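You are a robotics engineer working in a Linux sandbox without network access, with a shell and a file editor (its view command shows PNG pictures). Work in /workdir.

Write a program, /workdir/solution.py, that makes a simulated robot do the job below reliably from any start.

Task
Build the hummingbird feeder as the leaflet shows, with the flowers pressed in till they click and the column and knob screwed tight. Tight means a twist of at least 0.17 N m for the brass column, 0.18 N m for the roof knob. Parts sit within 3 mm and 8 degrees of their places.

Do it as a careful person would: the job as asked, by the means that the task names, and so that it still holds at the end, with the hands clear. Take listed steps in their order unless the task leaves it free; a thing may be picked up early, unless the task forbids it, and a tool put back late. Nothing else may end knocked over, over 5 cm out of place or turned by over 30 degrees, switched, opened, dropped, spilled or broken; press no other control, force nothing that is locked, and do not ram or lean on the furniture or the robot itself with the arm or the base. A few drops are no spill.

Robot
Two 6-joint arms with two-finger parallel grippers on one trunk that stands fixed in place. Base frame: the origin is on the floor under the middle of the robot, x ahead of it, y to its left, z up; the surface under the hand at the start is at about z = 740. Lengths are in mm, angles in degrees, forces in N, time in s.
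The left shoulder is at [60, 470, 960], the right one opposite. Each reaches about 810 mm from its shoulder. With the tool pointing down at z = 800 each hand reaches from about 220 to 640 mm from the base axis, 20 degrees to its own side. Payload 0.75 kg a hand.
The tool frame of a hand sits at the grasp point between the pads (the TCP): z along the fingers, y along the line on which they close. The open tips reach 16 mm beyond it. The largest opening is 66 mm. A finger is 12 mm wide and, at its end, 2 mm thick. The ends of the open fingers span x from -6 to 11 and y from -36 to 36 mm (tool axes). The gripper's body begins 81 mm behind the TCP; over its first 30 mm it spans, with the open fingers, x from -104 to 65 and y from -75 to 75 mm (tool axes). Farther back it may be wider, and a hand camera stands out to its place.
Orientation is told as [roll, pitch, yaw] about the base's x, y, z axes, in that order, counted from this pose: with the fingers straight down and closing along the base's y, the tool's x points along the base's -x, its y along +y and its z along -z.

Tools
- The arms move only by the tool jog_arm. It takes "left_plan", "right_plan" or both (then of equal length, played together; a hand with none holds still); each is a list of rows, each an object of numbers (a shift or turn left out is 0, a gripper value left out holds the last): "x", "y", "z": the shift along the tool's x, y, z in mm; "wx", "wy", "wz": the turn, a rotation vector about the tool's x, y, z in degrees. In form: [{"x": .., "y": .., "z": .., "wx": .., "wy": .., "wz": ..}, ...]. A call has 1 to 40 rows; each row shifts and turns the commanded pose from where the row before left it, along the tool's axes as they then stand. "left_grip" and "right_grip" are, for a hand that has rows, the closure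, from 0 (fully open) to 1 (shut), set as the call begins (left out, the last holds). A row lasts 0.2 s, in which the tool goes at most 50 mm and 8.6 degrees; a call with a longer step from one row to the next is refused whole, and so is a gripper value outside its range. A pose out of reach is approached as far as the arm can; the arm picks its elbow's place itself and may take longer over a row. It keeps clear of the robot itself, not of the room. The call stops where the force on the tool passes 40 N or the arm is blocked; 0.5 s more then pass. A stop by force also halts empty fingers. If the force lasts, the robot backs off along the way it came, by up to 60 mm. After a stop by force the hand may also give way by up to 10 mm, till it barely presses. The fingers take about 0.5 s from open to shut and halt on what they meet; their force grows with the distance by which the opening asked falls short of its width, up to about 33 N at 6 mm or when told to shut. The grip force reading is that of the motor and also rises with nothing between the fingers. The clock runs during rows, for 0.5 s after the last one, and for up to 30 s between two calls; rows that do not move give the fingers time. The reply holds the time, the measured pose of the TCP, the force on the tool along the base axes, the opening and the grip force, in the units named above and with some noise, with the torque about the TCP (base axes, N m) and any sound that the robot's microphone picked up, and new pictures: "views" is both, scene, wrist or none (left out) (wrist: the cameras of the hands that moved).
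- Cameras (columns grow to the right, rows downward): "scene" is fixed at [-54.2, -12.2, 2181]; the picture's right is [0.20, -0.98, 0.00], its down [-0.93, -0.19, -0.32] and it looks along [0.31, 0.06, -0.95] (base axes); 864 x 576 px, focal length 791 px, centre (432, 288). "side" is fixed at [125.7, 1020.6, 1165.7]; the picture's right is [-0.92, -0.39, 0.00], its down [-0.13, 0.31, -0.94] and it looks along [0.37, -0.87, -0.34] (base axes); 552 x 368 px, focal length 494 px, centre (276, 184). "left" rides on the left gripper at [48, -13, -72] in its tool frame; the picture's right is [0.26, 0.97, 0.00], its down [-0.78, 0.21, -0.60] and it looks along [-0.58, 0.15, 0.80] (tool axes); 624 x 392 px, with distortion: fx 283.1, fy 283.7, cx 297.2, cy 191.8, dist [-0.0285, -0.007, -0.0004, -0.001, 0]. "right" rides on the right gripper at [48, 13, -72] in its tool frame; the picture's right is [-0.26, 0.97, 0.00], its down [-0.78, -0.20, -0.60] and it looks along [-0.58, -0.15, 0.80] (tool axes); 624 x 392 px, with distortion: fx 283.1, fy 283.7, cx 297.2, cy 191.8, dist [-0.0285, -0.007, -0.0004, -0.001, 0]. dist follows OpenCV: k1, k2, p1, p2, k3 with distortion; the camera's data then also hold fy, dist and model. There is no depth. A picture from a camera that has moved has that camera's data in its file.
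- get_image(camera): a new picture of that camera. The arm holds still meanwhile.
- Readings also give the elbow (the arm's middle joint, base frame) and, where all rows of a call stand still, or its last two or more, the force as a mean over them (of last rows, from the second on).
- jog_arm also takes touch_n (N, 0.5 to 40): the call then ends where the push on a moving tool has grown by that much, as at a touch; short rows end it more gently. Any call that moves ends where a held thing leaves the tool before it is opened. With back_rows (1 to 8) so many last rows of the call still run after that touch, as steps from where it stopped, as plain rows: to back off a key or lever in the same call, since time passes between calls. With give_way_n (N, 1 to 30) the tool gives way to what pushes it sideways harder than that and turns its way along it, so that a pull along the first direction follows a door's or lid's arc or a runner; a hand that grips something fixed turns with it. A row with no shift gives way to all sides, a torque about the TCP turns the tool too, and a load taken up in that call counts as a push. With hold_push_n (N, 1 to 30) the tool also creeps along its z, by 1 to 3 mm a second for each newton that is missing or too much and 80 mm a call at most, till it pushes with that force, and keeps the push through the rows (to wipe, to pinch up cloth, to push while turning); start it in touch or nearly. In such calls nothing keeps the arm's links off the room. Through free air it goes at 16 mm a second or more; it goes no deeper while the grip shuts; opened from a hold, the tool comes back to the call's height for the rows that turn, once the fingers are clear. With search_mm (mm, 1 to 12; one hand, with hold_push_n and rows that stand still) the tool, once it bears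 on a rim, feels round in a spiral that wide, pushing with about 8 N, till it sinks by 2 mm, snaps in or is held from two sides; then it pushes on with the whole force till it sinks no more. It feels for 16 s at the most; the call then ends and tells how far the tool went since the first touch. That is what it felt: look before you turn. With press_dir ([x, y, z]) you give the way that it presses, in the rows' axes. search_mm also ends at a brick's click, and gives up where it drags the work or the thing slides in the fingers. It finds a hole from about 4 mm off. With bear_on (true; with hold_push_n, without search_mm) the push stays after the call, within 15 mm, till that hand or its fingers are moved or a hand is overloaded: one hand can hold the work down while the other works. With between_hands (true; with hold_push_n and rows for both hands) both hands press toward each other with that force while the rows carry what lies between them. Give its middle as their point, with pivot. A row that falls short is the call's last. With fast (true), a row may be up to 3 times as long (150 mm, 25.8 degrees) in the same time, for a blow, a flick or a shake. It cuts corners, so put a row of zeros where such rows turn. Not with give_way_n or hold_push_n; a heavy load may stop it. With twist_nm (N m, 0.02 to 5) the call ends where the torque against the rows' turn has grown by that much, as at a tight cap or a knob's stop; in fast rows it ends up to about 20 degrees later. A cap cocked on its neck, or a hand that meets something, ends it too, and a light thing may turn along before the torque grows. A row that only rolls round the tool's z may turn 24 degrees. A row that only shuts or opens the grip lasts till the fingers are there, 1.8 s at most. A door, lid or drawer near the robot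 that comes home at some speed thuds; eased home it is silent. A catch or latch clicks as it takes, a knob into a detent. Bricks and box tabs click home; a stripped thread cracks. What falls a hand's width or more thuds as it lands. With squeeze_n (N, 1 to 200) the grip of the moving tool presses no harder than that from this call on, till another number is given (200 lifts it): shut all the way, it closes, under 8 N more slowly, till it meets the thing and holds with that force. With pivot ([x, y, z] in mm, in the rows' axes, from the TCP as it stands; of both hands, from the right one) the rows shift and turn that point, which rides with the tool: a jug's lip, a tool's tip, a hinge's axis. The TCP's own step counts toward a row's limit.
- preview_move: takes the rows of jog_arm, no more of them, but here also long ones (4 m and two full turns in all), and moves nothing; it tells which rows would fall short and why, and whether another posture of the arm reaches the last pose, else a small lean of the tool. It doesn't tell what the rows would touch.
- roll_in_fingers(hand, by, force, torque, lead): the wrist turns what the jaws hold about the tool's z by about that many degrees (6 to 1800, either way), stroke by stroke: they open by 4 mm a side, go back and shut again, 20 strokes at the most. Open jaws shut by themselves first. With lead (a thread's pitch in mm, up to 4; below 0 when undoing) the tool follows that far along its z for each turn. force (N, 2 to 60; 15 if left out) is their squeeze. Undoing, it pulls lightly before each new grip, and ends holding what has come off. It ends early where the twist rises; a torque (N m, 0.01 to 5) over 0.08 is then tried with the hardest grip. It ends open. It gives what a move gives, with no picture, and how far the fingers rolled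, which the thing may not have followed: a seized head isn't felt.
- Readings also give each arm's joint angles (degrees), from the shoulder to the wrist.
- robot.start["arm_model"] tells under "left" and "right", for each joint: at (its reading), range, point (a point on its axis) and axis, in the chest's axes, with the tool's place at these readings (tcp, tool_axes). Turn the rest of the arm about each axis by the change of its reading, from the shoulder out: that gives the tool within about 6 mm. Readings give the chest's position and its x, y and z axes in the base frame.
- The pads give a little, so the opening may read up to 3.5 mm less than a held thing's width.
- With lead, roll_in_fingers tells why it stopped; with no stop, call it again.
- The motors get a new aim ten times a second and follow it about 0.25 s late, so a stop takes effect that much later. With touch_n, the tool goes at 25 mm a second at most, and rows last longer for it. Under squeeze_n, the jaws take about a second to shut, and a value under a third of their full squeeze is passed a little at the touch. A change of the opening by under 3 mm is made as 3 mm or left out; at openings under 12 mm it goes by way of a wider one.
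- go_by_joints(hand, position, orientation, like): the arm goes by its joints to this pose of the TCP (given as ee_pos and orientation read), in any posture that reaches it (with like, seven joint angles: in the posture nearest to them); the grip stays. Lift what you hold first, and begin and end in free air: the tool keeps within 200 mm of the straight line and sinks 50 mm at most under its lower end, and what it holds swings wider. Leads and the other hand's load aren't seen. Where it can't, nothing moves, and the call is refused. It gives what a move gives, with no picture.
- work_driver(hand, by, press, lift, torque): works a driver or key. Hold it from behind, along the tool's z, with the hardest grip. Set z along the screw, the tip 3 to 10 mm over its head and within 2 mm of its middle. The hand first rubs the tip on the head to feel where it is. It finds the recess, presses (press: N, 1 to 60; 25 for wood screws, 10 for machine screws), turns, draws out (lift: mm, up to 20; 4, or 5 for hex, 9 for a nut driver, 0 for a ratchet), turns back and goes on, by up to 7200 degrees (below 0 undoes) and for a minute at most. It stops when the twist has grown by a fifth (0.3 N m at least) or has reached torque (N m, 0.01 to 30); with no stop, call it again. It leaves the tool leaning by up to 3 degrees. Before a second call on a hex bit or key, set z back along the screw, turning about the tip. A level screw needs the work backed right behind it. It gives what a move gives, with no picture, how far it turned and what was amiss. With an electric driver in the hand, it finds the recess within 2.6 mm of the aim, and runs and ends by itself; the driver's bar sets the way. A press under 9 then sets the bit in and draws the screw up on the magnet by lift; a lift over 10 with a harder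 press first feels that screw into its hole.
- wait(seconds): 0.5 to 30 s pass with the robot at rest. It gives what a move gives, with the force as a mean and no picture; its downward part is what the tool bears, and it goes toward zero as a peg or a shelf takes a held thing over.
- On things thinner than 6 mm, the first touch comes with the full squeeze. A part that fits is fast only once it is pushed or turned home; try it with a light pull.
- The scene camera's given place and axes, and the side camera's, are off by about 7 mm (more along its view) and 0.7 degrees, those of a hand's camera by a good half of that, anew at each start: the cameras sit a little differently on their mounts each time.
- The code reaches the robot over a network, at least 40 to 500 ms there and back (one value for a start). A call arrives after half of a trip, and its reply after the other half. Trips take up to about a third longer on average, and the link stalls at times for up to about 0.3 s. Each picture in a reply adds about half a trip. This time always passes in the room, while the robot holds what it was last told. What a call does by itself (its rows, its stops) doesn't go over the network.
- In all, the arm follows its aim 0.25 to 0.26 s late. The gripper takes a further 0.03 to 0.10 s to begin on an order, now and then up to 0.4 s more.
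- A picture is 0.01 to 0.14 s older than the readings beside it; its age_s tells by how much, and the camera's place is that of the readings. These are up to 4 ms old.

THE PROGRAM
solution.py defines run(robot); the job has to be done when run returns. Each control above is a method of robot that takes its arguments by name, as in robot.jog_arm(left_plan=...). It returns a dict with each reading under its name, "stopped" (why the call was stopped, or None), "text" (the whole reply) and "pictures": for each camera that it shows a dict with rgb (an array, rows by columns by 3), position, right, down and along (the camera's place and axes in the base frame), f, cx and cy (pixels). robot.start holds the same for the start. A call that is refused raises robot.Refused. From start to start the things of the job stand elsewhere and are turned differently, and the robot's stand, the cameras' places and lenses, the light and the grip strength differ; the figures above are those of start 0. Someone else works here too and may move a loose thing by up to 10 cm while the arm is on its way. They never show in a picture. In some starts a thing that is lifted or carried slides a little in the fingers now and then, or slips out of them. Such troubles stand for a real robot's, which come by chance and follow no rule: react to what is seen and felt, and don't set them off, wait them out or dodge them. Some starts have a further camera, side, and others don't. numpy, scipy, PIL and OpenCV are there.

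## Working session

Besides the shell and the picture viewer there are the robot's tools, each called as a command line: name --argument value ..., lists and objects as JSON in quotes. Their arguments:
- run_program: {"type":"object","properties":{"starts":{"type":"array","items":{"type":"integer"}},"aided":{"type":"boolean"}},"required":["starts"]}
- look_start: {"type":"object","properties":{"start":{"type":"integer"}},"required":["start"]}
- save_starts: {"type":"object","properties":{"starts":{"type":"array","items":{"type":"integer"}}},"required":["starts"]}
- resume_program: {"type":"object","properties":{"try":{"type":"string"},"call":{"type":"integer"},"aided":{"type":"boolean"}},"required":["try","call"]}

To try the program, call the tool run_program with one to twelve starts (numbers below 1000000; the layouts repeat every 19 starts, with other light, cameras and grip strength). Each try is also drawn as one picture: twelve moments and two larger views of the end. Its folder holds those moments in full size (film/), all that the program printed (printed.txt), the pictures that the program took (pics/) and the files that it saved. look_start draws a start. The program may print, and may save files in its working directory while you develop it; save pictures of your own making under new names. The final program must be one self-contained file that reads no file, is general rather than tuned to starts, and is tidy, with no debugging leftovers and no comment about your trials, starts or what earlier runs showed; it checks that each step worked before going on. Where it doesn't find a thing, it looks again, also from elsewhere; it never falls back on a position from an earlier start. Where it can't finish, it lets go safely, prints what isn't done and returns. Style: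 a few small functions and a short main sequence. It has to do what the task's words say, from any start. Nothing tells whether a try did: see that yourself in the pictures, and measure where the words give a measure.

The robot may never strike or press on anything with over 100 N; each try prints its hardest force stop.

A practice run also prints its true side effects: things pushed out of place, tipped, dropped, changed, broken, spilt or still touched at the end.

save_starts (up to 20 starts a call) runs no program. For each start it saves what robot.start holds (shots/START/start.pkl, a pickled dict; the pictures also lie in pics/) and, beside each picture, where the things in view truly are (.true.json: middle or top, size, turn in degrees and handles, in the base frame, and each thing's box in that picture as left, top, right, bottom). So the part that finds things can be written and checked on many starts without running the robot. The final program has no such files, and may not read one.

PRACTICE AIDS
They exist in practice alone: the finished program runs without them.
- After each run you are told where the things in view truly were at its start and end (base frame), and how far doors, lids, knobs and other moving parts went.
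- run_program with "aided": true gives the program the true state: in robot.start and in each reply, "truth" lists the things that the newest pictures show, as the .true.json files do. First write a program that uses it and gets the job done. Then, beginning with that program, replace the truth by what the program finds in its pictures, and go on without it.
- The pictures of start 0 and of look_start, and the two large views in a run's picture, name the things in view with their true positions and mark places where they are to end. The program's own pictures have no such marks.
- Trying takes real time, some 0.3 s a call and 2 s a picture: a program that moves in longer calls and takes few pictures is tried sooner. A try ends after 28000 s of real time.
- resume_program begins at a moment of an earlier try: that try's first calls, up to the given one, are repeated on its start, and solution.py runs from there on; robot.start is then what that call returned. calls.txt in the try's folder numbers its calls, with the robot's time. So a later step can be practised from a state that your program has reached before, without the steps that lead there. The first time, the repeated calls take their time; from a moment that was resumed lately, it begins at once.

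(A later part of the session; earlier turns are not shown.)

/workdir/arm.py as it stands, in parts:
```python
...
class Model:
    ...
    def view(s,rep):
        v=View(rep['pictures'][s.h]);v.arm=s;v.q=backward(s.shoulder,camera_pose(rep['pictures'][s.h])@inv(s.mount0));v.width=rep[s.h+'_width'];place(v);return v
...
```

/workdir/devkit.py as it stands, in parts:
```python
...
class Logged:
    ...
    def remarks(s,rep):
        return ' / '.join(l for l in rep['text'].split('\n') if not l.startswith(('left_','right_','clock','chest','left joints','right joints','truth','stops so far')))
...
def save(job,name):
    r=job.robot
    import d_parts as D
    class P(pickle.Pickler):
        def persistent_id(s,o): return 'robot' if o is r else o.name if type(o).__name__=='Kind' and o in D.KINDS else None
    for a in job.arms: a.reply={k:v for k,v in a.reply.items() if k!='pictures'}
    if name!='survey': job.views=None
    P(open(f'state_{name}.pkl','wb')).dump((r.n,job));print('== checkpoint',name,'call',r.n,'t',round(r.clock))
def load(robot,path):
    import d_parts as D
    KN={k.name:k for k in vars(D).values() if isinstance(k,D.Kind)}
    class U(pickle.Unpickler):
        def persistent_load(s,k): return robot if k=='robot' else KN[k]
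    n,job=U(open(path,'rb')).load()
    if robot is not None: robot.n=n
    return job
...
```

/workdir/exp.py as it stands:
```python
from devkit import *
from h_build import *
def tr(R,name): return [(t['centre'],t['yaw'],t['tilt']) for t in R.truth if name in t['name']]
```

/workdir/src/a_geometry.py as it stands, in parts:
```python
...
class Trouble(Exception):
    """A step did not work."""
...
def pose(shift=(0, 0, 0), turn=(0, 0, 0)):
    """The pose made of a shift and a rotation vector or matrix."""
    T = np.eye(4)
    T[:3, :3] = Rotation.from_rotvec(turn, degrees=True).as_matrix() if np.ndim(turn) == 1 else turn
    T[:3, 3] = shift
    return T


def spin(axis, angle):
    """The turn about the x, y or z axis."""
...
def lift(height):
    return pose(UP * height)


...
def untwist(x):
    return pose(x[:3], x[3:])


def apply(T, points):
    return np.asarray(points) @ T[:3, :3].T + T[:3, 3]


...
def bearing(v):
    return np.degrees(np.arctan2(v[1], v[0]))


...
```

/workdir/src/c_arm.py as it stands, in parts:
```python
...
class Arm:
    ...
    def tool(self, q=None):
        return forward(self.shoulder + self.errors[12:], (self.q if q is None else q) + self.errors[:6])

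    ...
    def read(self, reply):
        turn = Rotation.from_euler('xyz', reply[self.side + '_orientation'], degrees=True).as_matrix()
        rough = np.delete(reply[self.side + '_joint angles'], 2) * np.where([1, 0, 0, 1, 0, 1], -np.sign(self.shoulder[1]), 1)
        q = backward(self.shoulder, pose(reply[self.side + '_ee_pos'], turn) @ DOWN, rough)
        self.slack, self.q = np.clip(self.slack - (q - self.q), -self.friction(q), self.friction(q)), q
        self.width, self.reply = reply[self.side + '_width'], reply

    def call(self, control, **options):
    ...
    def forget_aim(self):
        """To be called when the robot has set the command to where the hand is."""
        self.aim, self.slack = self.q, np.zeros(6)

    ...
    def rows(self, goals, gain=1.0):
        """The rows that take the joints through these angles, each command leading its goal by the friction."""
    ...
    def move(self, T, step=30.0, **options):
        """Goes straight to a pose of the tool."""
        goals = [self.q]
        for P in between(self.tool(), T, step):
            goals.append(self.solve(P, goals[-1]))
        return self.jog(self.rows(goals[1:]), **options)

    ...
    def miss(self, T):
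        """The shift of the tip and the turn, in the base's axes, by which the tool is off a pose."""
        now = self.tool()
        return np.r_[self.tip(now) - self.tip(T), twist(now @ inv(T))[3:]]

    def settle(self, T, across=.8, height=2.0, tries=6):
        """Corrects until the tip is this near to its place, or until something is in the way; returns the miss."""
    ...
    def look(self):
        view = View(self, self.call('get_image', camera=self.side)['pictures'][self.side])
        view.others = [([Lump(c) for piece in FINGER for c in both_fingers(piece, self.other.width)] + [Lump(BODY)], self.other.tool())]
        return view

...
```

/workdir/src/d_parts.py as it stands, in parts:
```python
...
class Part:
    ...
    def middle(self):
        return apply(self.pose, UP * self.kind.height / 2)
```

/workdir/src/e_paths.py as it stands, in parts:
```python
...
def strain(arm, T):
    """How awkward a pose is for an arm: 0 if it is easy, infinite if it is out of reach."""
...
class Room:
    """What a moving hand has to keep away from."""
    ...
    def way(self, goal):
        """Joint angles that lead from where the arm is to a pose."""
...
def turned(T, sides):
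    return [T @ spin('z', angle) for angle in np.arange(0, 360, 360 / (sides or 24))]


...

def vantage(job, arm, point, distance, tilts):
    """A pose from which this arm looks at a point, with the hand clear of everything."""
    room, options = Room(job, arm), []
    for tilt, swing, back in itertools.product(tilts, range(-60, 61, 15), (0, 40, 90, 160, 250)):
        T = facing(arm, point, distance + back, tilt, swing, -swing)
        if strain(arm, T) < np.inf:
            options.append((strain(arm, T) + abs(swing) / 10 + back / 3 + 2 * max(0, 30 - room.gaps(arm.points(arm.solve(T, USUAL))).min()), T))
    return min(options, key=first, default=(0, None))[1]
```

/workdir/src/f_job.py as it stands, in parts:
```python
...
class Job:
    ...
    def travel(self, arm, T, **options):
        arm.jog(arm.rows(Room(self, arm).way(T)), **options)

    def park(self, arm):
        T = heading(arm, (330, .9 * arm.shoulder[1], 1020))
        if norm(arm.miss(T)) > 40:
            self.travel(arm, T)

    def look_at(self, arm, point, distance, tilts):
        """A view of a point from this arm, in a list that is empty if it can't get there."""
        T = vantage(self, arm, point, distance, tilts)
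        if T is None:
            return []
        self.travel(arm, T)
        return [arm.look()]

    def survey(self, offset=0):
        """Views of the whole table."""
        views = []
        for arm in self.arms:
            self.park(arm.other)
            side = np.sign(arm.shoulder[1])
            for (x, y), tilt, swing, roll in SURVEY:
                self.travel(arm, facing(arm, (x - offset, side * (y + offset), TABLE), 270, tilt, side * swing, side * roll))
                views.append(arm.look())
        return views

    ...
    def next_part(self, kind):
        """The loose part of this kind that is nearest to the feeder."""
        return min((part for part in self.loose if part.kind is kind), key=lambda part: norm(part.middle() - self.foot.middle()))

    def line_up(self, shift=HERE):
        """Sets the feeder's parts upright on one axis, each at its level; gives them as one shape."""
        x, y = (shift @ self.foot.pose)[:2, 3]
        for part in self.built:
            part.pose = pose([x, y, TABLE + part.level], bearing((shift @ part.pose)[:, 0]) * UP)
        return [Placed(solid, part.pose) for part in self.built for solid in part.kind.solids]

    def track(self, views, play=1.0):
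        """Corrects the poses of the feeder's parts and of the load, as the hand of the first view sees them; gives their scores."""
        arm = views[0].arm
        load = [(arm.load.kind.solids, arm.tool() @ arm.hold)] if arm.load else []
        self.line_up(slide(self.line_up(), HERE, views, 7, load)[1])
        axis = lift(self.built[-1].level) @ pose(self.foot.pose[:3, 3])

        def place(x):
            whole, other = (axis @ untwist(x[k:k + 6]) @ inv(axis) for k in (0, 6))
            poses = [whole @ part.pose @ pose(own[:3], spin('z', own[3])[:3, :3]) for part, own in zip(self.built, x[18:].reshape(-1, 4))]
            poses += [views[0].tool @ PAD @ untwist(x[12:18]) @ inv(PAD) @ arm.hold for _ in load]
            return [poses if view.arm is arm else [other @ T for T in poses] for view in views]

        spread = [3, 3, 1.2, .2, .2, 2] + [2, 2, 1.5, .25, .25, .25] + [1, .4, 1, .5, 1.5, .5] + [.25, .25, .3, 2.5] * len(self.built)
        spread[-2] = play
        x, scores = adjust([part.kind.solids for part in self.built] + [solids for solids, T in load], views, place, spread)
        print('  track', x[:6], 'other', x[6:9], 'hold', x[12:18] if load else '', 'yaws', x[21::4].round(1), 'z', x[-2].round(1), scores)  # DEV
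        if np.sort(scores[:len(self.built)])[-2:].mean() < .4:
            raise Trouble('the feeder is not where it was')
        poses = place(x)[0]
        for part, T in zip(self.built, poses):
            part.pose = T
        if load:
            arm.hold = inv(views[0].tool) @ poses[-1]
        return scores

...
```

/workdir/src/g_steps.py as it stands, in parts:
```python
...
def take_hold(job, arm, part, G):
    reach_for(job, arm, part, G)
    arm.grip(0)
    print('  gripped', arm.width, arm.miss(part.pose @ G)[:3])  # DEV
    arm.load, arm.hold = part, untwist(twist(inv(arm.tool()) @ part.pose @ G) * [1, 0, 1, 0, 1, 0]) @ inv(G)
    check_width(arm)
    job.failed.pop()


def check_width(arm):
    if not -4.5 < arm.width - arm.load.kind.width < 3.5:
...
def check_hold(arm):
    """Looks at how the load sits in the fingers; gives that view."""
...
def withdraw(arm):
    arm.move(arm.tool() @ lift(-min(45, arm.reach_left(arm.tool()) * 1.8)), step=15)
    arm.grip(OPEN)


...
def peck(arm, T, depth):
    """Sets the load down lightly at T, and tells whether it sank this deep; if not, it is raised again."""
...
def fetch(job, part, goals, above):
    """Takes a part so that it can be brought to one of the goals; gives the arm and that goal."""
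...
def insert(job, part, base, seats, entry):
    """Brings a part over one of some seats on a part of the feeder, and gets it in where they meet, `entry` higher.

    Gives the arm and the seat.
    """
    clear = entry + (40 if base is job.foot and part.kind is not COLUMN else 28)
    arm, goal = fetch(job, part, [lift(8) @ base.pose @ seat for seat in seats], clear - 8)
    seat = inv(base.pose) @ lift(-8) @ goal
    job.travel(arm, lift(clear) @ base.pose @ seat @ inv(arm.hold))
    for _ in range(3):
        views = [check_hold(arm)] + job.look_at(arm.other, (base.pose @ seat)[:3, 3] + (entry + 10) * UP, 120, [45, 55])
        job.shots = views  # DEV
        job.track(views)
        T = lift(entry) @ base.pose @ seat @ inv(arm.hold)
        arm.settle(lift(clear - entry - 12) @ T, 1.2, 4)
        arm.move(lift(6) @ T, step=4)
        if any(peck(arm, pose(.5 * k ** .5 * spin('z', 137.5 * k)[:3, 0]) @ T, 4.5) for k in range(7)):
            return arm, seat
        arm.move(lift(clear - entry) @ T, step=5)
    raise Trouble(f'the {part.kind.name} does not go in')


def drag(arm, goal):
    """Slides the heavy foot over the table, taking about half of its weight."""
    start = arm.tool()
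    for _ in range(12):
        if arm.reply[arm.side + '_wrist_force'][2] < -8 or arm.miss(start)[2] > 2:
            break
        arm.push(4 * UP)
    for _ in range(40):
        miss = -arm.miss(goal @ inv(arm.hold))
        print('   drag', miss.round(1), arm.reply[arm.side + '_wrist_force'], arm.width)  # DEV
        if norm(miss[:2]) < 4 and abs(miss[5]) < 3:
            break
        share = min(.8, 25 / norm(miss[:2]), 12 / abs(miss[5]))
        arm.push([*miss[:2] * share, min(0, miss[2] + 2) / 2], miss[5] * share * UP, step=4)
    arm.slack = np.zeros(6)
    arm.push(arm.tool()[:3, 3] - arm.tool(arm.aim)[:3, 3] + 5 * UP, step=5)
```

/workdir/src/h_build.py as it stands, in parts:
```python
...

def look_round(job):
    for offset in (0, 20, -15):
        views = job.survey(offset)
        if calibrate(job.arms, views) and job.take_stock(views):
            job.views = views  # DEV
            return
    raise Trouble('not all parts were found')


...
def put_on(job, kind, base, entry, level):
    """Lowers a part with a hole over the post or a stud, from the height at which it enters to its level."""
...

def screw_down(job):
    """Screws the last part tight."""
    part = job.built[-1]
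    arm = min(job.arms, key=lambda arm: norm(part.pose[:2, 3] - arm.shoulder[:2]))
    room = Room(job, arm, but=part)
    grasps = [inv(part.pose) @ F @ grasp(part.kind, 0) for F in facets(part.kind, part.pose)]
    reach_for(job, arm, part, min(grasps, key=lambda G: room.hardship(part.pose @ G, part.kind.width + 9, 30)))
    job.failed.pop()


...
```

View /workdir/v/a.png

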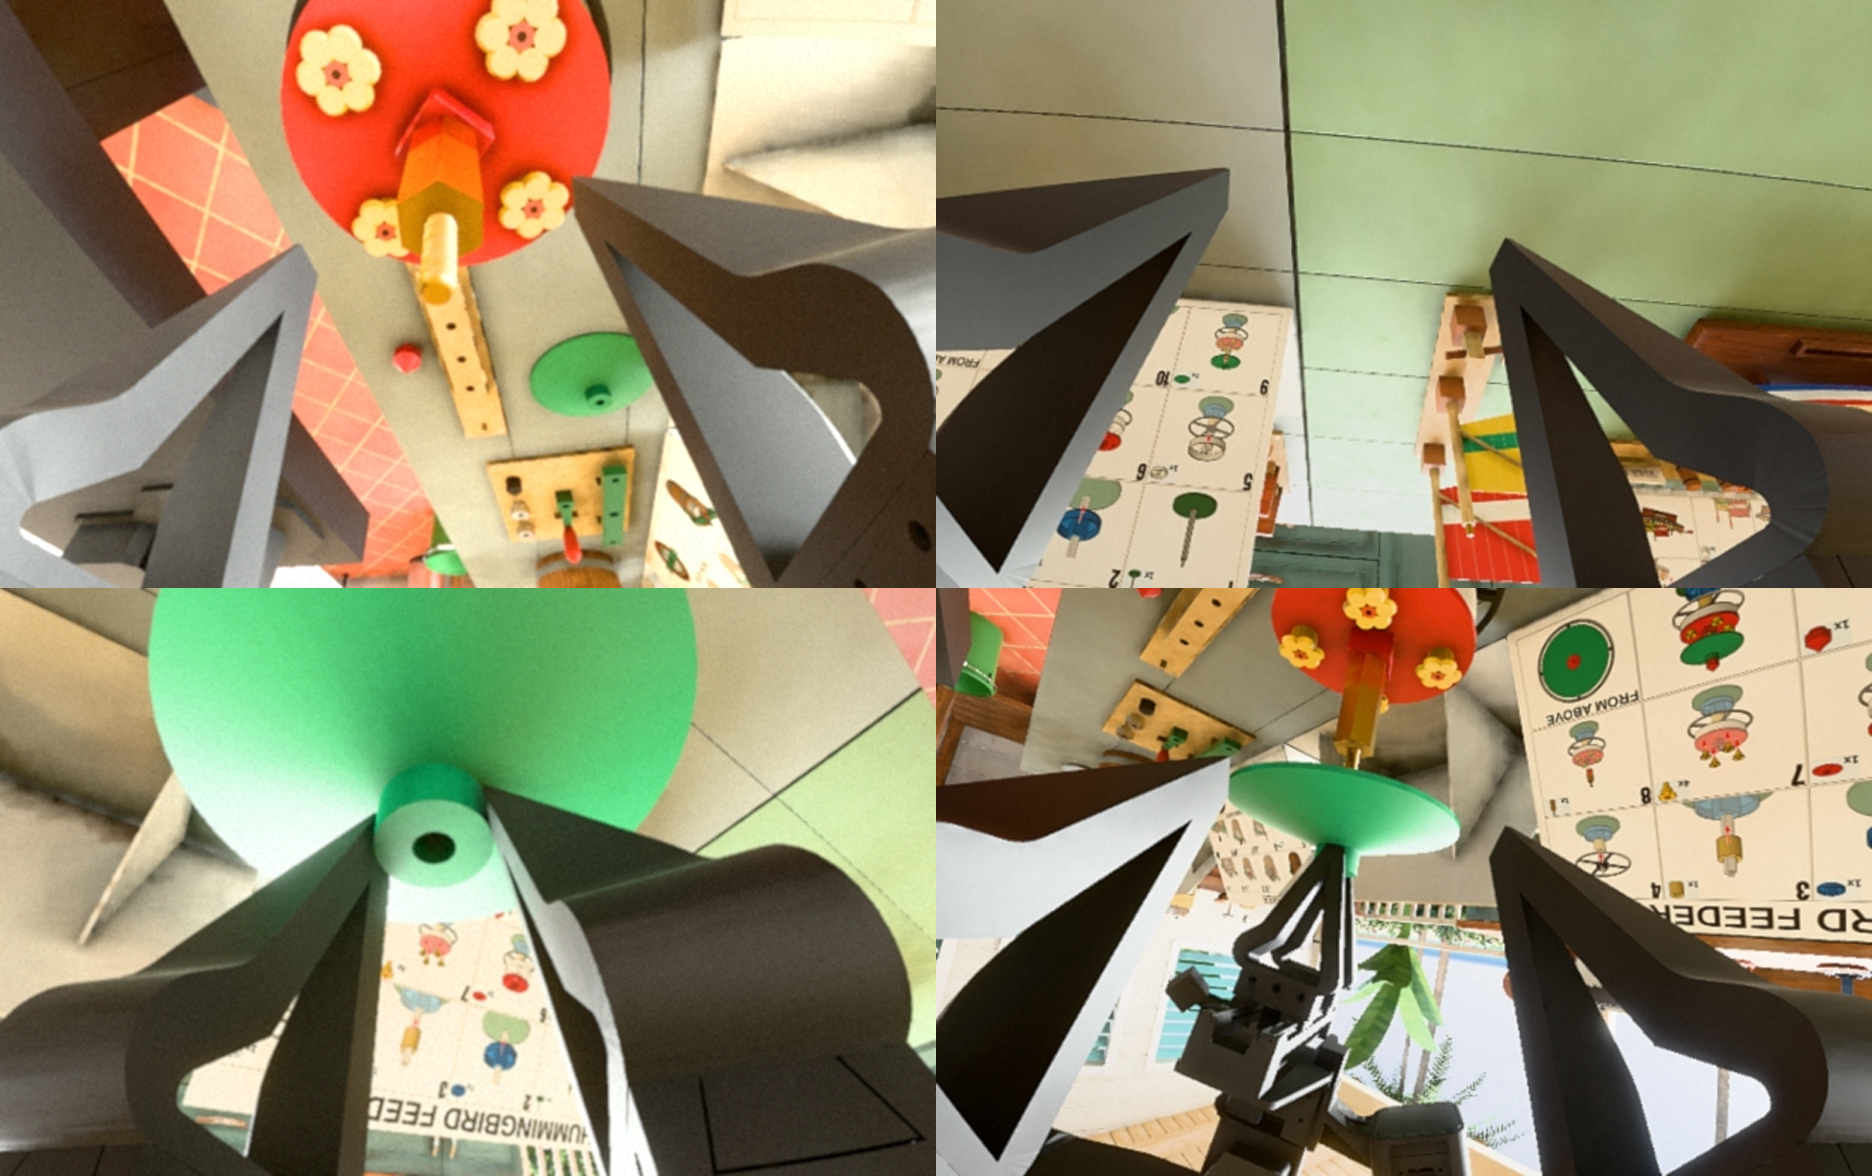

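```bash
cd /workdir; python - <<'E'
import re
def sub(f,a,b):
    s=open(f).read(); assert s.count(a)==1,(f,a,s.count(a)); open(f,'w').write(s.replace(a,b))
sub('src/e_paths.py','''def vantage(job, arm, point, distance, tilts):
    """A pose from which this arm looks at a point, with the hand clear of everything."""''','''def vantage(job, arm, point, distance, tilts, side):
    """A pose from which this arm looks at a point, swung about so far to one side, with the hand clear of everything."""''')
sub('src/e_paths.py','strain(arm, T) + abs(swing) / 10 + back / 3','strain(arm, T) + (swing - side) ** 2 / 80 + back / 3')
sub('src/f_job.py','''def look_at(self, arm, point, distance, tilts):''','''def look_at(self, arm, point, distance, tilts, side=0):''')
sub('src/f_job.py','''vantage(self, arm, point, distance, tilts)''','''vantage(self, arm, point, distance, tilts, side)''')
sub('src/f_job.py','''            whole, other = (axis @ untwist(x[k:k + 6]) @ inv(axis) for k in (0, 6))
            poses = [whole @ part.pose @ pose(own[:3], spin('z', own[3])[:3, :3]) for part, own in zip(self.built, x[18:].reshape(-1, 4))]
            poses += [views[0].tool @ PAD @ untwist(x[12:18]) @ inv(PAD) @ arm.hold for _ in load]
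            return [poses if view.arm is arm else [other @ T for T in poses] for view in views]

        spread = [3, 3, 1.2, .2, .2, 2] + [2, 2, 1.5, .25, .25, .25] + [1, .4, 1, .5, 1.5, .5] + [.25, .25, .3, 2.5] * len(self.built)
''','''            (slip, *shifts), own = x[:-4 * len(self.built)].reshape(-1, 6), x[-4 * len(self.built):].reshape(-1, 4)
            whole, *others = (axis @ untwist(shift) @ inv(axis) for shift in shifts)
            poses = [whole @ part.pose @ pose(play[:3], spin('z', play[3])[:3, :3]) for part, play in zip(self.built, own)]
            poses += [views[0].tool @ PAD @ untwist(slip) @ inv(PAD) @ arm.hold for _ in load]
            return [poses] + [[other @ T for T in poses] for other in others]

        spread = [1, .4, 1, .5, 1.5, .5] + [3, 3, 1.2, .2, .2, 2] + [2, 2, 1.5, .25, .25, .25] * len(views[1:]) + [.25, .25, .3, 2.5] * len(self.built)
''')
sub('src/f_job.py',"""x[:6], 'other', x[6:9], 'hold', x[12:18] if load else '', 'yaws', x[21::4].round(1), 'z', x[-2].round(1), scores)""","""x[6:12], 'other', *[x[6 * k + 6:6 * k + 9] for k in range(1, len(views))], 'hold', x[:6] if load else '', 'top', x[-4:].round(1), scores)""")
E
cat > solution.py <<'E'
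import sys
sys.path.insert(0,'/workdir')
from exp import *
def run(robot):
    R=Logged(robot)
    job=load(R,'/workdir/runs/032_start11/state_scr.pkl')
    for a in job.arms: a.read(robot.start)
    R.n=452
    a=job.arms[1];a.forget_aim();col=job.built[-1];col.level=154;withdraw(a)
    job.track([a.look()]+job.look_at(a.other,apply(col.pose,50*UP),120,[45,55]))
    col.pose=col.pose
    part=job.next_part(ROOF);base=col;entry=29;clear=entry+28
    seats=turned(lift(192-154),0)
    arm, goal = fetch(job, part, [lift(8) @ base.pose @ seat for seat in seats], clear - 8)
    seat = inv(base.pose) @ lift(-8) @ goal
    job.travel(arm, lift(clear) @ base.pose @ seat @ inv(arm.hold))
    v0=check_hold(arm)
    print('est',base.pose[:3,3],(arm.tool()@arm.hold)[:3,3])
    pt=(base.pose @ seat)[:3, 3] + (entry + 10) * UP
    views=[v0]+[v for s in(-45,0,45) for v in job.look_at(arm.other,pt,120,[45,55],s)]
    for v in views[1:]: print('view',bearing(pt-v.eye).round(),(pt-v.eye).round())
    job.shots=views;save(job,'hover')
    job.track([views[0],views[1],views[3]])
    print('est',base.pose[:3,3],(arm.tool()@arm.hold)[:3,3],tr(R,'column'),tr(R,'feeder roof'))
    T = lift(entry) @ base.pose @ seat @ inv(arm.hold)
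    arm.settle(lift(clear - entry - 12) @ T, 1.2, 4)
    arm.move(lift(6) @ T, step=4)
    save(job,'ready')
    for k in range(24):
        o=.4 * k ** .5 * spin('z', 137.5 * k)[:3, 0]
        print(k,o.round(1),end=' ')
        if peck(arm, pose(o) @ T, 4.5):
            print('  SUNK',arm.miss(T))
            arm.move(lift(6)@T,step=2)
    job.track([check_hold(arm),arm.other.look()])
E
```

```text
(no output)
```

resume_program --try "033_start11" --call 452 --aided true

```text
start 11: the program ran to its end; ended at 1252 s after 212 calls; force stops 0; side effects: wfeeder roof is still touched; picture: runs/036_start11/film.png
truly, at the start (base frame, mm): feeder foot middle [478.0, -79.0, 824.0], turned -68.0 degrees; ant moat middle [330.0, 67.0, 757.0], turned -163.0 degrees; bamboo spacer middle [296.0, -264.0, 757.0], turned 80.0 degrees; perch ring middle [422.0, 325.0, 750.0], turned -36.0 degrees; nectar basin middle [474.0, 122.0, 754.0], turned 171.0 degrees; feeder cover middle [480.0, -240.0, 750.0], turned -89.0 degrees; feeder roof middle [496.0, -405.0, 757.0], turned -88.0 degrees; feeder flower middle [389.0, -472.0, 761.0], turned 139.0 degrees; feeder flower middle [345.0, -104.0, 753.0], turned 13.0 degrees; feeder flower middle [306.0, -162.0, 753.0], turned 38.0 degrees; feeder flower middle [303.0, -486.0, 753.0], turned 27.0 degrees; brass column middle [415.0, -518.0, 751.0], turned 73.0 degrees; roof knob middle [313.0, -322.0, 755.0], turned -179.0 degrees; hummingbird feeder leaflet middle [679.0, 117.0, 873.0], turned -90.0 degrees; shaft cap middle [385.0, -591.0, 758.0], turned -90.0 degrees; crab trap leaflet middle [681.0, -307.0, 873.0], turned 90.0 degrees
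truly, at the end (base frame, mm): feeder foot middle [413.0, -75.0, 824.0], turned -47.0 degrees; ant moat middle [413.0, -74.0, 775.0], turned -137.0 degrees; bamboo spacer middle [412.0, -76.0, 809.0], turned -43.0 degrees; perch ring middle [413.0, -75.0, 836.0], turned -48.0 degrees; nectar basin middle [413.0, -75.0, 860.0], turned 133.0 degrees; feeder cover middle [413.0, -74.0, 884.0], turned -48.0 degrees; feeder roof middle [413.0, -79.0, 981.0], turned -38.0 degrees; feeder flower middle [381.0, -103.0, 880.0], turned -133.0 degrees; feeder flower middle [384.0, -43.0, 880.0], turned -64.0 degrees; feeder flower middle [445.0, -45.0, 880.0], turned -17.0 degrees; feeder flower middle [442.0, -106.0, 880.0], turned 136.0 degrees; brass column middle [413.0, -75.0, 936.0], turned 169.0 degrees; roof knob middle [313.0, -322.0, 755.0], turned -179.0 degrees; hummingbird feeder leaflet middle [679.0, 117.0, 873.0], turned -90.0 degrees; crab trap leaflet middle [681.0, -307.0, 873.0], turned 90.0 degrees
5  0. ]    peck [-0.6  0.7 -4.5] [-1.   0.3 -5.2] [2.2, 2.3, 1.3]
  SUNK [-0.22 -0.18 -5.15 -0.03  0.18  0.19]
6 [-0.3  0.9  0. ]    peck [ 0.5  0.8 -0.8] [ 0.2  0.6 -3.2] [ 0.2 -0.3 -4.3] [-0.9 -0.8 -6.4] [0.9, 0.2, 0.6]
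  SUNK [-1.11  0.17 -6.4  -0.25  0.34 -0.12]
7 [-0.5 -0.9  0. ]    peck [0.3 1.1 1.4] [ 0.2  0.9 -2.3] [-0.7  0.3 -0.4] [-0.9 -0.9 -0.5] [3.8, 3.8, 2.2]
8 [1.1 0.4 0. ]    peck [ 1.2  0.6 -0.6] [ 1.2  0.5 -0.6] [ 1.3  0.5 -0.7] [ 1.3  0.5 -0.7] [-1.5, -0.9, 9.4]
9 [-1.1  0.5  0. ]    peck [ 0.5  0.7 -1.1] [ 0.7  1.2 -1.3] [ 0.3  0.5 -2.3] [-0.1 -0.7 -4.5] [-0.5, 0.1, -2.6]
10 [ 0.5 -1.1  0. ]    peck [ 1.   1.1 -0.7] [ 1.   1.1 -0.7] [ 1.   1.1 -0.7] [ 1.   1.  -0.7] [1.1, 1.5, 4.9]
11 [0.4 1.3 0. ]    peck [ 1.2  0.7 -0.1] [ 1.3  0.7 -0.5] [ 1.3  0.7 -0.5] [ 1.3  0.6 -0.5] [0.5, 1.6, 5.3]
12 [-1.2 -0.7  0. ]    peck [ 1.  -0.6 -0.6] [ 1.  -0.7 -0.6] [ 0.9 -0.9 -0.7] [ 1.2 -0.8 -0.5] [5.8, 7.3, 9.3]
13 [ 1.4 -0.3  0. ]    peck [ 0.9  1.1 -0.7] [ 0.9  1.  -0.7] [ 0.7  0.5 -0.6] [ 0.7  0.4 -0.6] [2.8, 3.0, 5.5]
14 [-0.9  1.2  0. ]    peck [-0.5 -1.3 -3.1] [-0.4 -1.4 -7.3] [5.0, 4.3, 1.9]
  SUNK [-1.22 -0.21 -7.29 -0.23  0.2  -0.01]
15 [-0.2 -1.5  0. ]    peck [-0.3  0.1 -0.7] [-0.2 -0.  -0.7] [-0.8 -0.6 -0.7] [-1.2 -1.1 -0.6] [-0.8, -0.2, 0.3]
16 [1.2 1.  0. ]    peck [-1.3  0.1 -3.5] [-1.5 -0.1 -5.4] [2.6, 1.8, 1.7]
  SUNK [-0.32  0.91 -5.36 -0.04  0.31  0.1 ]
17 [-1.6  0.1  0. ]    peck [ 0.5  0.5 -0.9] [ 0.3 -0.2 -5.6] [0.1, -1.0, -4.6]
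  SUNK [-1.37 -0.09 -5.64  0.08 -0.03  0.21]
18 [ 1.2 -1.2  0. ]    peck [-0.5 -0.1 -0.4] [-0.4 -0.2 -0.5] [-0.4 -0.2 -0.5] [-0.7 -0.5 -0.6] [-1.2, -1.0, 3.5]
19 [-0.1  1.7  0. ]    peck [ 0.3  1.2 -0.3] [ 0.6  1.3 -0.5] [ 0.6  1.3 -0.5] [-0.5  0.3 -0.6] [-0.3, -0.3, -0.6]
20 [-1.1 -1.4  0. ]    peck [0.6 1.1 1.2] [ 0.5  1.3 -1.3] [ 0.1  1.3 -1.8] [-0.4  1.2 -1.8] [0.7, 1.8, -1.4]
21 [1.8 0.2 0. ]    peck [ 0.1  1.3 -0.6] [ 0.2  1.2 -0.6] [-0.   0.9 -0.7] [-1.5 -0.1 -5.3] [-2.3, -2.5, -1.9]
  SUNK [ 0.33  0.17 -5.34 -0.11  0.24  0.18]
22 [-1.5  1.1  0. ]    peck [0.7 1.  0.8] [ 1.3 -0.  -4.7] [-4.2, -3.7, -2.5]
  SUNK [-0.21  1.03 -4.75 -0.02  0.17  0.08]
23 [ 0.4 -1.9  0. ]    peck [ 0.3 -0.2 -0.4] [-0.3 -0.7 -0.4] [-0.6 -1.  -0.4] [-0.5 -1.1 -0.4] [-0.3, 0.9, 4.2]
  hold [ 0.25  0.31 -0.19  0.11 -0.11 -0.03] 0.72 0.72 25.1
  track [-2.13  0.07  0.14 -0.11 -0.08  0.19] other [ 0.79 -0.08  1.05] hold [-0.22 -0.29  0.06 -0.01 -0.09  0.  ] top [-0.  -0.  -0.  -0.1] [0.   0.   0.   0.65 0.36 0.64 0.63 0.76]
```

```bash
cd /workdir; cut -c1-200 runs/036_start11/printed.txt | head -32
```

```text
  track [-0.55  0.08  0.43  0.11  0.14 -2.25] other [ 0.84 -0.56  0.69] hold  top [-0.1 -0.  -0.  -4.6] [0.   0.   0.   0.43 0.   0.51 0.59]
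  plan roof right tilt 10 final [413. -76. 940.] cost 2 here 0
  seen [ 0.09  0.61 -0.04 -0.09  0.23  0.04] 0.75 0.68
  gripped 25.1 [-0.62  0.21 -0.9 ]
  hold [ 0.6   0.05 -0.14  0.09 -0.1  -0.02] 0.74 0.74 25.1
est [412.47 -75.44 894.38] [417.24 -79.95 992.18]
view -100.0 [ -39. -233.  -95.]
view -54.0 [ 138. -191.  -92.]
view -9.0 [235. -38. -82.]
== checkpoint hover call 477 t 1031
  track [-1.09  0.02 -0.2   0.05 -0.04 -0.45] other [ 1.04 -0.52  0.66] [-0.01  0.41  1.93] hold [-0.45 -0.16 -0.08 -0.01  0.03  0.  ] top [-0.1  0.   0.1 -1.1] [0.   0.   0.   0.69 0.49 0.66 0.74 0.6
est [412.41 -75.77 893.94] [416.53 -80.21 994.53] [([413.0, -75.0, 936.0], 169.0, 0)] [([417.0, -80.0, 1011.0], -37.0, 1)]
== checkpoint ready call 482 t 1037
0 [0. 0. 0.]    peck [-0.2  0.5 -2.1] [-0.9 -0.1 -5.2] [-0.8, -1.4, -3.1]
  SUNK [-0.9  -0.06 -5.23 -0.01  0.15 -0.2 ]
1 [-0.3  0.3  0. ]    peck [ 0.4  0.1 -1.5] [-0.1  0.1 -2.6] [-0.7 -0.3 -4.1] [-1.  -0.4 -6.2] [4.1, 6.5, 2.7]
  SUNK [-1.33 -0.11 -6.22 -0.09  0.21 -0.2 ]
2 [ 0.  -0.6  0. ]    peck [1.1 1.6 3.4] [ 0.1  0.4 -1.1] [-0.4  0.4 -2.4] [-0.9  0.4 -4.4] [-0.9, 0.2, -2.7]
3 [0.4 0.5 0. ]    peck [-0.7 -0.1 -3.5] [-0.8 -0.6 -5.3] [6.6, 7.2, 1.4]
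  SUNK [-0.39 -0.09 -5.33 -0.19  0.3   0.17]
4 [-0.8 -0.1  0. ]    peck [-0.4  0.  -0.9] [-0.6  0.3 -3.9] [-0.7  0.2 -4. ] [-0.8  0.  -4.3] [1.8, 0.8, 0.6]
5 [ 0.8 -0.5  0. ]    peck [-0.6  0.7 -4.5] [-1.   0.3 -5.2] [2.2, 2.3, 1.3]
  SUNK [-0.22 -0.18 -5.15 -0.03  0.18  0.19]
6 [-0.3  0.9  0. ]    peck [ 0.5  0.8 -0.8] [ 0.2  0.6 -3.2] [ 0.2 -0.3 -4.3] [-0.9 -0.8 -6.4] [0.9, 0.2, 0.6]
  SUNK [-1.11  0.17 -6.4  -0.25  0.34 -0.12]
7 [-0.5 -0.9  0. ]    peck [0.3 1.1 1.4] [ 0.2  0.9 -2.3] [-0.7  0.3 -0.4] [-0.9 -0.9 -0.5] [3.8, 3.8, 2.2]
8 [1.1 0.4 0. ]    peck [ 1.2  0.6 -0.6] [ 1.2  0.5 -0.6] [ 1.3  0.5 -0.7] [ 1.3  0.5 -0.7] [-1.5, -0.9, 9.4]
9 [-1.1  0.5  0. ]    peck [ 0.5  0.7 -1.1] [ 0.7  1.2 -1.3] [ 0.3  0.5 -2.3] [-0.1 -0.7 -4.5] [-0.5, 0.1, -2.6]
10 [ 0.5 -1.1  0. ]    peck [ 1.   1.1 -0.7] [ 1.   1.1 -0.7] [ 1.   1.1 -0.7] [ 1.   1.  -0.7] [1.1, 1.5, 4.9]
11 [0.4 1.3 0. ]    peck [ 1.2  0.7 -0.1] [ 1.3  0.7 -0.5] [ 1.3  0.7 -0.5] [ 1.3  0.6 -0.5] [0.5, 1.6, 5.3]
12 [-1.2 -0.7  0. ]    peck [ 1.  -0.6 -0.6] [ 1.  -0.7 -0.6] [ 0.9 -0.9 -0.7] [ 1.2 -0.8 -0.5] [5.8, 7.3, 9.3]
13 [ 1.4 -0.3  0. ]    peck [ 0.9  1.1 -0.7] [ 0.9  1.  -0.7] [ 0.7  0.5 -0.6] [ 0.7  0.4 -0.6] [2.8, 3.0, 5.5]
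```

```bash
cd /workdir; cut -c1-420 runs/033_start11/calls.log | tail -12; cat runs/033_start11/printed.txt | cut -c1-200 | tail -20; grep -h "left the tool" runs/0{2,3}*/calls.log | cut -c1-150 | head -20
```

```text
443 827.4 roll_in_fingers {'hand': 'right', 'by': 360, 'force': 15, 'torque': 0.25, 'lead': 1.25} | [411.1, -72.5, 935.1] [4.0, 0.5, 29.6] [3.1, 3.9, 2.1] [-0.09, 0.14, 0.05] 58.9 0.0 | None fingers rolled: 360.0 / strokes: 5
444 827.4 get_image {'camera': 'right'} | None None None None None None | None taken
445 857.3 roll_in_fingers {'hand': 'right', 'by': 360, 'force': 15, 'torque': 0.25, 'lead': 1.25} | [409.4, -72.5, 931.8] [-0.6, 4.1, -57.7] [-4.7, -5.1, -1.4] [0.17, -0.1, 0.01] 37.6 0.0 | None fingers rolled: 360.0 / strokes: 4
446 857.3 get_image {'camera': 'right'} | None None None None None None | None taken
447 898.6 roll_in_fingers {'hand': 'right', 'by': 360, 'force': 15, 'torque': 0.25, 'lead': 1.25} | [410.9, -72.5, 936.6] [-0.5, 4.2, -61.7] [2.5, 2.4, 1.2] [-0.15, 0.08, 0.01] 66.1 0.0 | None fingers rolled: 360.0 / strokes: 3
448 898.6 get_image {'camera': 'right'} | None None None None None None | None taken
449 961.1 roll_in_fingers {'hand': 'right', 'by': 360, 'force': 15, 'torque': 0.25, 'lead': 1.25} | [410.6, -72.9, 932.6] [-0.5, 4.1, -58.7] [0.5, 0.0, -0.3] [-0.04, 0.02, -0.01] 34.6 0.1 | None fingers rolled: 360.0 / strokes: 8
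450 961.1 get_image {'camera': 'right'} | None None None None None None | None taken
451 976.7 roll_in_fingers {'hand': 'right', 'by': 360, 'force': 15, 'torque': 0.25, 'lead': 1.25} | [410.2, -72.8, 930.5] [-2.5, 3.4, -87.4] [0.1, 1.2, 0.0] [-0.09, -0.01, 0.02] 34.2 0.2 | the twist at the wrist rose to the torque asked for fingers rolled: 44.0 / strokes: 2 / stopped: the twist at the wrist rose to the torque asked for
452 976.7 get_image {'camera': 'right'} | None None None None None None | None taken
0 827 [ -2.8   1.4  -1.6  -0.3   0.6 -60.1] 58.9 [-0.09, 0.14, 0.05] fingers rolled: 360.0 / strokes: 5
     [([413.0, -74.0, 940.0], -170.0, 0)] [([413.0, -74.0, 824.0], -46.0, 0)] [([413.0, -73.0, 884.0], -46.0, 0)]
1 857 [  -3.3    6.1   -4.9   -0.7    0.2 -147.3] 37.6 [0.17, -0.1, 0.01] fingers rolled: 360.0 / strokes: 4
     [([413.0, -74.0, 938.0], -165.0, 0)] [([413.0, -74.0, 824.0], -46.0, 0)] [([413.0, -74.0, 884.0], -47.0, 0)]
2 899 [  -1.6    6.3   -0.2   -0.3    0.5 -151.4] 66.1 [-0.15, 0.08, 0.01] fingers rolled: 360.0 / strokes: 3
     [([413.0, -74.0, 937.0], -152.0, 0)] [([413.0, -74.0, 824.0], -46.0, 0)] [([413.0, -74.0, 884.0], -47.0, 0)]
3 961 [  -2.1    5.7   -4.1   -0.5    0.3 -148.3] 34.6 [-0.04, 0.02, -0.01] fingers rolled: 360.0 / strokes: 8
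     [([413.0, -74.0, 936.0], -150.0, 0)] [([413.0, -74.0, 824.0], -46.0, 0)] [([413.0, -74.0, 884.0], -47.0, 0)]
4 977 [  -0.8    6.3   -6.3   -0.7    0.1 -176.9] 34.2 [-0.09, -0.01, 0.02] fingers rolled: 44.0 / strokes: 2 / stopped: the twist at the wrist rose to the torque asked for
     [([413.0, -75.0, 936.0], 169.0, 0)] [([413.0, -75.0, 824.0], -47.0, 0)] [([413.0, -74.0, 884.0], -48.0, 0)]
289 568.6 jog_arm {'left_plan': 2} | [504.3, 258.6, 803.1] [3.5, -25.5, -68.6] [-1.9, 0.7, 0.0] [0.01, -0.13, 0.03] 0.0 25.7 | stopped in row 2 (left 
554 1021.1 jog_arm {'right_plan': 4} | [388.0, 85.6, 931.6] [1.8, -28.5, 28.0] [-2.7, -5.2, -0.2] [0.09, -0.05, 0.02] 0.0 25.9 | stopped in row 4 (rig
556 1228.5 jog_arm {'right_plan': 40} | [357.3, -143.0, 942.9] [0.6, -23.5, 0.1] [0.4, 1.1, -3.4] [0.09, -0.02, -0.01] 0.0 25.6 | stopped in row 7 (ri
```

```bash
cd /workdir; python - <<'E'
def sub(f,a,b):
    s=open(f).read(); assert s.count(a)==1,(f,a,s.count(a)); open(f,'w').write(s.replace(a,b))
sub('src/g_steps.py','''        views = [check_hold(arm)] + job.look_at(arm.other, (base.pose @ seat)[:3, 3] + (entry + 10) * UP, 120, [45, 55])
''','''        views = [check_hold(arm)] + job.watch(arm.other, (base.pose @ seat)[:3, 3] + (entry + 10) * UP)
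''')
sub('src/g_steps.py','''pose(.5 * k ** .5 * spin('z', 137.5 * k)[:3, 0]) @ T, 4.5) for k in range(7))''','''pose(.5 * k ** .5 * spin('z', 137.5 * k)[:3, 0]) @ T, 4) for k in range(10))''')
sub('src/f_job.py','''    def survey(self, offset=0):''','''    def watch(self, arm, point):
        """Views of a point from two sides."""
        return [view for side in (-45, 45) for view in self.look_at(arm, point, 120, [45, 55], side)]

    def survey(self, offset=0):''')
sub('src/f_job.py','''        arm.jog(arm.rows(Room(self, arm).way(T)), **options)
''','''        arm.jog(arm.rows(Room(self, arm).way(T)), **options)
        if norm(arm.miss(T)[:3]) > 40:
            raise Trouble(f'the {arm.side} hand did not get there')
''')
sub('src/h_build.py','''def screw_down(job):
    """Screws the last part tight."""
''','''def screw_down(job, level):
    """Screws the last part down to its level, till it is tight."""
''')
sub('src/h_build.py','''    job.failed.pop()


def back_off''','''    for _ in range(12):
        reply = arm.call('roll_in_fingers', hand=arm.side, by=360, force=15, torque=TIGHT, lead=PITCH)
        arm.forget_aim()
        print('   roll', (arm.tool() @ lift(8))[:3, 3] - part.pose[:3, 3], arm.width, job.robot.remarks(reply))  # DEV
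        if 'rose to the torque' in reply['text']:
            break
    else:
        raise Trouble(f'the {part.kind.name} does not get tight')
    withdraw(arm)
    views, part.level = [arm.look()] + job.look_at(arm.other, part.middle(), 120, [45, 55]), level
    job.line_up()
    part.pose = max((fit(part.kind.solids, T, T, views[:1], [1, 1, 1, .2, .2, 8]) for T in turned(part.pose, 36)[:36 // part.kind.sides]), key=first)[1]
    job.track(views, play=2)
    job.failed.pop()


def back_off''')
sub('src/h_build.py','''def look_round(job):''','''PITCH, TIGHT = 1.25, .25  # of the threads; the twist in N m


def look_round(job):''')
E
cat > solution.py <<'E'
import sys
sys.path.insert(0,'/workdir')
from exp import *
def run(robot):
    R=Logged(robot)
    job=load(R,'/workdir/runs/032_start11/state_scr.pkl')
    for a in job.arms: a.read(robot.start)
    R.n=452
    a=job.arms[1];a.forget_aim();col=job.built[-1];col.level=154;withdraw(a)
    job.track([a.look()]+job.look_at(a.other,apply(col.pose,50*UP),120,[45,55]))
    put_on(job,ROOF,col,221,192);save(job,'roof');print(tr(R,'feeder roof'))
    put_on(job,KNOB,col,238,232);save(job,'knob');print(tr(R,'knob'))
    screw_down(job,226);save(job,'end');print(tr(R,'knob'))
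    for a in job.arms: job.park(a)
E
```

```text
(no output)
```

resume_program --try "033_start11" --call 452 --aided true

```text
start 11: the program crashed; ended at 1408 s after 100 calls; force stops 0; side effects: wfeeder knob is still touched; picture: runs/037_start11/film.png
truly, at the start (base frame, mm): feeder foot middle [478.0, -79.0, 824.0], turned -68.0 degrees; ant moat middle [330.0, 67.0, 757.0], turned -163.0 degrees; bamboo spacer middle [296.0, -264.0, 757.0], turned 80.0 degrees; perch ring middle [422.0, 325.0, 750.0], turned -36.0 degrees; nectar basin middle [474.0, 122.0, 754.0], turned 171.0 degrees; feeder cover middle [480.0, -240.0, 750.0], turned -89.0 degrees; feeder roof middle [496.0, -405.0, 757.0], turned -88.0 degrees; feeder flower middle [389.0, -472.0, 761.0], turned 139.0 degrees; feeder flower middle [345.0, -104.0, 753.0], turned 13.0 degrees; feeder flower middle [306.0, -162.0, 753.0], turned 38.0 degrees; feeder flower middle [303.0, -486.0, 753.0], turned 27.0 degrees; brass column middle [415.0, -518.0, 751.0], turned 73.0 degrees; roof knob middle [313.0, -322.0, 755.0], turned -179.0 degrees; hummingbird feeder leaflet middle [679.0, 117.0, 873.0], turned -90.0 degrees; shaft cap middle [385.0, -591.0, 758.0], turned -90.0 degrees; crab trap leaflet middle [681.0, -307.0, 873.0], turned 90.0 degrees
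truly, at the end (base frame, mm): feeder foot middle [413.0, -75.0, 824.0], turned -47.0 degrees; ant moat middle [413.0, -74.0, 775.0], turned -137.0 degrees; bamboo spacer middle [412.0, -76.0, 809.0], turned -44.0 degrees; perch ring middle [413.0, -75.0, 836.0], turned -48.0 degrees; nectar basin middle [413.0, -75.0, 860.0], turned 133.0 degrees; feeder cover middle [413.0, -74.0, 884.0], turned -48.0 degrees; feeder roof middle [413.0, -74.0, 949.0], turned 97.0 degrees; feeder flower middle [381.0, -103.0, 880.0], turned -134.0 degrees; feeder flower middle [384.0, -42.0, 880.0], turned -64.0 degrees; feeder flower middle [445.0, -46.0, 880.0], turned -17.0 degrees; feeder flower middle [442.0, -106.0, 880.0], turned 136.0 degrees; brass column middle [413.0, -75.0, 936.0], turned 169.0 degrees; roof knob middle [413.0, -75.0, 985.0], turned 62.0 degrees; steering oar middle [570.0, 566.0, 782.0], turned -90.0 degrees; hummingbird feeder leaflet middle [679.0, 117.0, 873.0], turned -90.0 degrees; foresail middle [656.0, 555.0, 837.0], turned -90.0 degrees

   peck [0.7 1.2 1.4] [ 0.8  1.2 -1. ] [ 0.8  1.  -1. ] [ 0.7  0.9 -1. ] [5.0, 6.0, 2.8]
   peck [ 0.3  0.9 -5.1] [-0.4, 1.4, 1.9]
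  lowered 1 [-0.28  0.24  0.99 -0.1  -0.05 -0.02] [3.2, 1.6, 0.8]
  track [-1.02  0.05  1.05  0.29 -0.39  0.15] other [ 0.29 -0.59  0.05] hold  top [ 0.2 -0.1  1.4  0.1] [0.   0.   0.   0.   0.   0.54 0.36 0.73 0.68]
== checkpoint knob call 533 t 1124
[([413.0, -75.0, 988.0], -106.0, 0)]
  track [-0.36 -1.16  1.29  0.11 -0.29 -0.02] other hold  top [-0.   0.1  2.3 -0. ] [0.   0.   0.   0.   0.   0.   0.   0.64 0.67]
   roll [0.24 0.48 7.09] 27.7 fingers rolled: 241.0 / strokes: 5 / stopped: the arm has no room for the strokes
   roll [-0.73 -0.28 -1.16] 25.8 fingers rolled: 3.0 / strokes: 3 / stopped: the arm has no room for the strokes
   roll [-0.18 -0.02 -1.18] 25.5 fingers rolled: 110.0 / strokes: 4 / stopped: the arm has no room for the strokes
   roll [ 0.04  0.39 18.88] 66.1 stopped: the force on the tool changed by as much as was asked; the commanded pose is now the measured one / fingers rolled: 180.0 / strokes: 2
   roll [ 0.23 -0.19 18.42] 27.0 fingers rolled: 168.0 / strokes: 6 / stopped: the arm has no room for the strokes
   roll [ 0.52 -0.43 30.97] 7.2 fingers rolled: 219.0 / strokes: 3 / stopped: the grip shut on nothing
   roll [ 1.15 -0.8  33.47] 0.0 fingers rolled: 0.0 / strokes: 0 / stopped: the jaws are shut, and hold nothing
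   roll [ 1.03 -0.8  33.25] 0.0 fingers rolled: 0.0 / strokes: 0 / stopped: the jaws are shut, and hold nothing
   roll [ 1.03 -0.8  33.25] 0.0 fingers rolled: 0.0 / strokes: 0 / stopped: the jaws are shut, and hold nothing
   roll [ 1.03 -0.8  33.25] 0.0 fingers rolled: 0.0 / strokes: 0 / stopped: the jaws are shut, and hold nothing
   roll [ 1.03 -0.8  33.25] 0.0 fingers rolled: 0.0 / strokes: 0 / stopped: the jaws are shut, and hold nothing
   roll [ 1.03 -0.8  33.25] 0.0 fingers rolled: 0.0 / strokes: 0 / stopped: the jaws are shut, and hold nothing
Traceback (most recent call last):
  File "solution.py", line 13, in run
    screw_down(job,226);save(job,'end');print(tr(R,'knob'))
    ~~~~~~~~~~^^^^^^^^^
  File "/workdir/src/h_build.py", line 83, in screw_down
    raise Trouble(f'the {part.kind.name} does not get tight')
a_geometry.Trouble: the knob does not get tight
```

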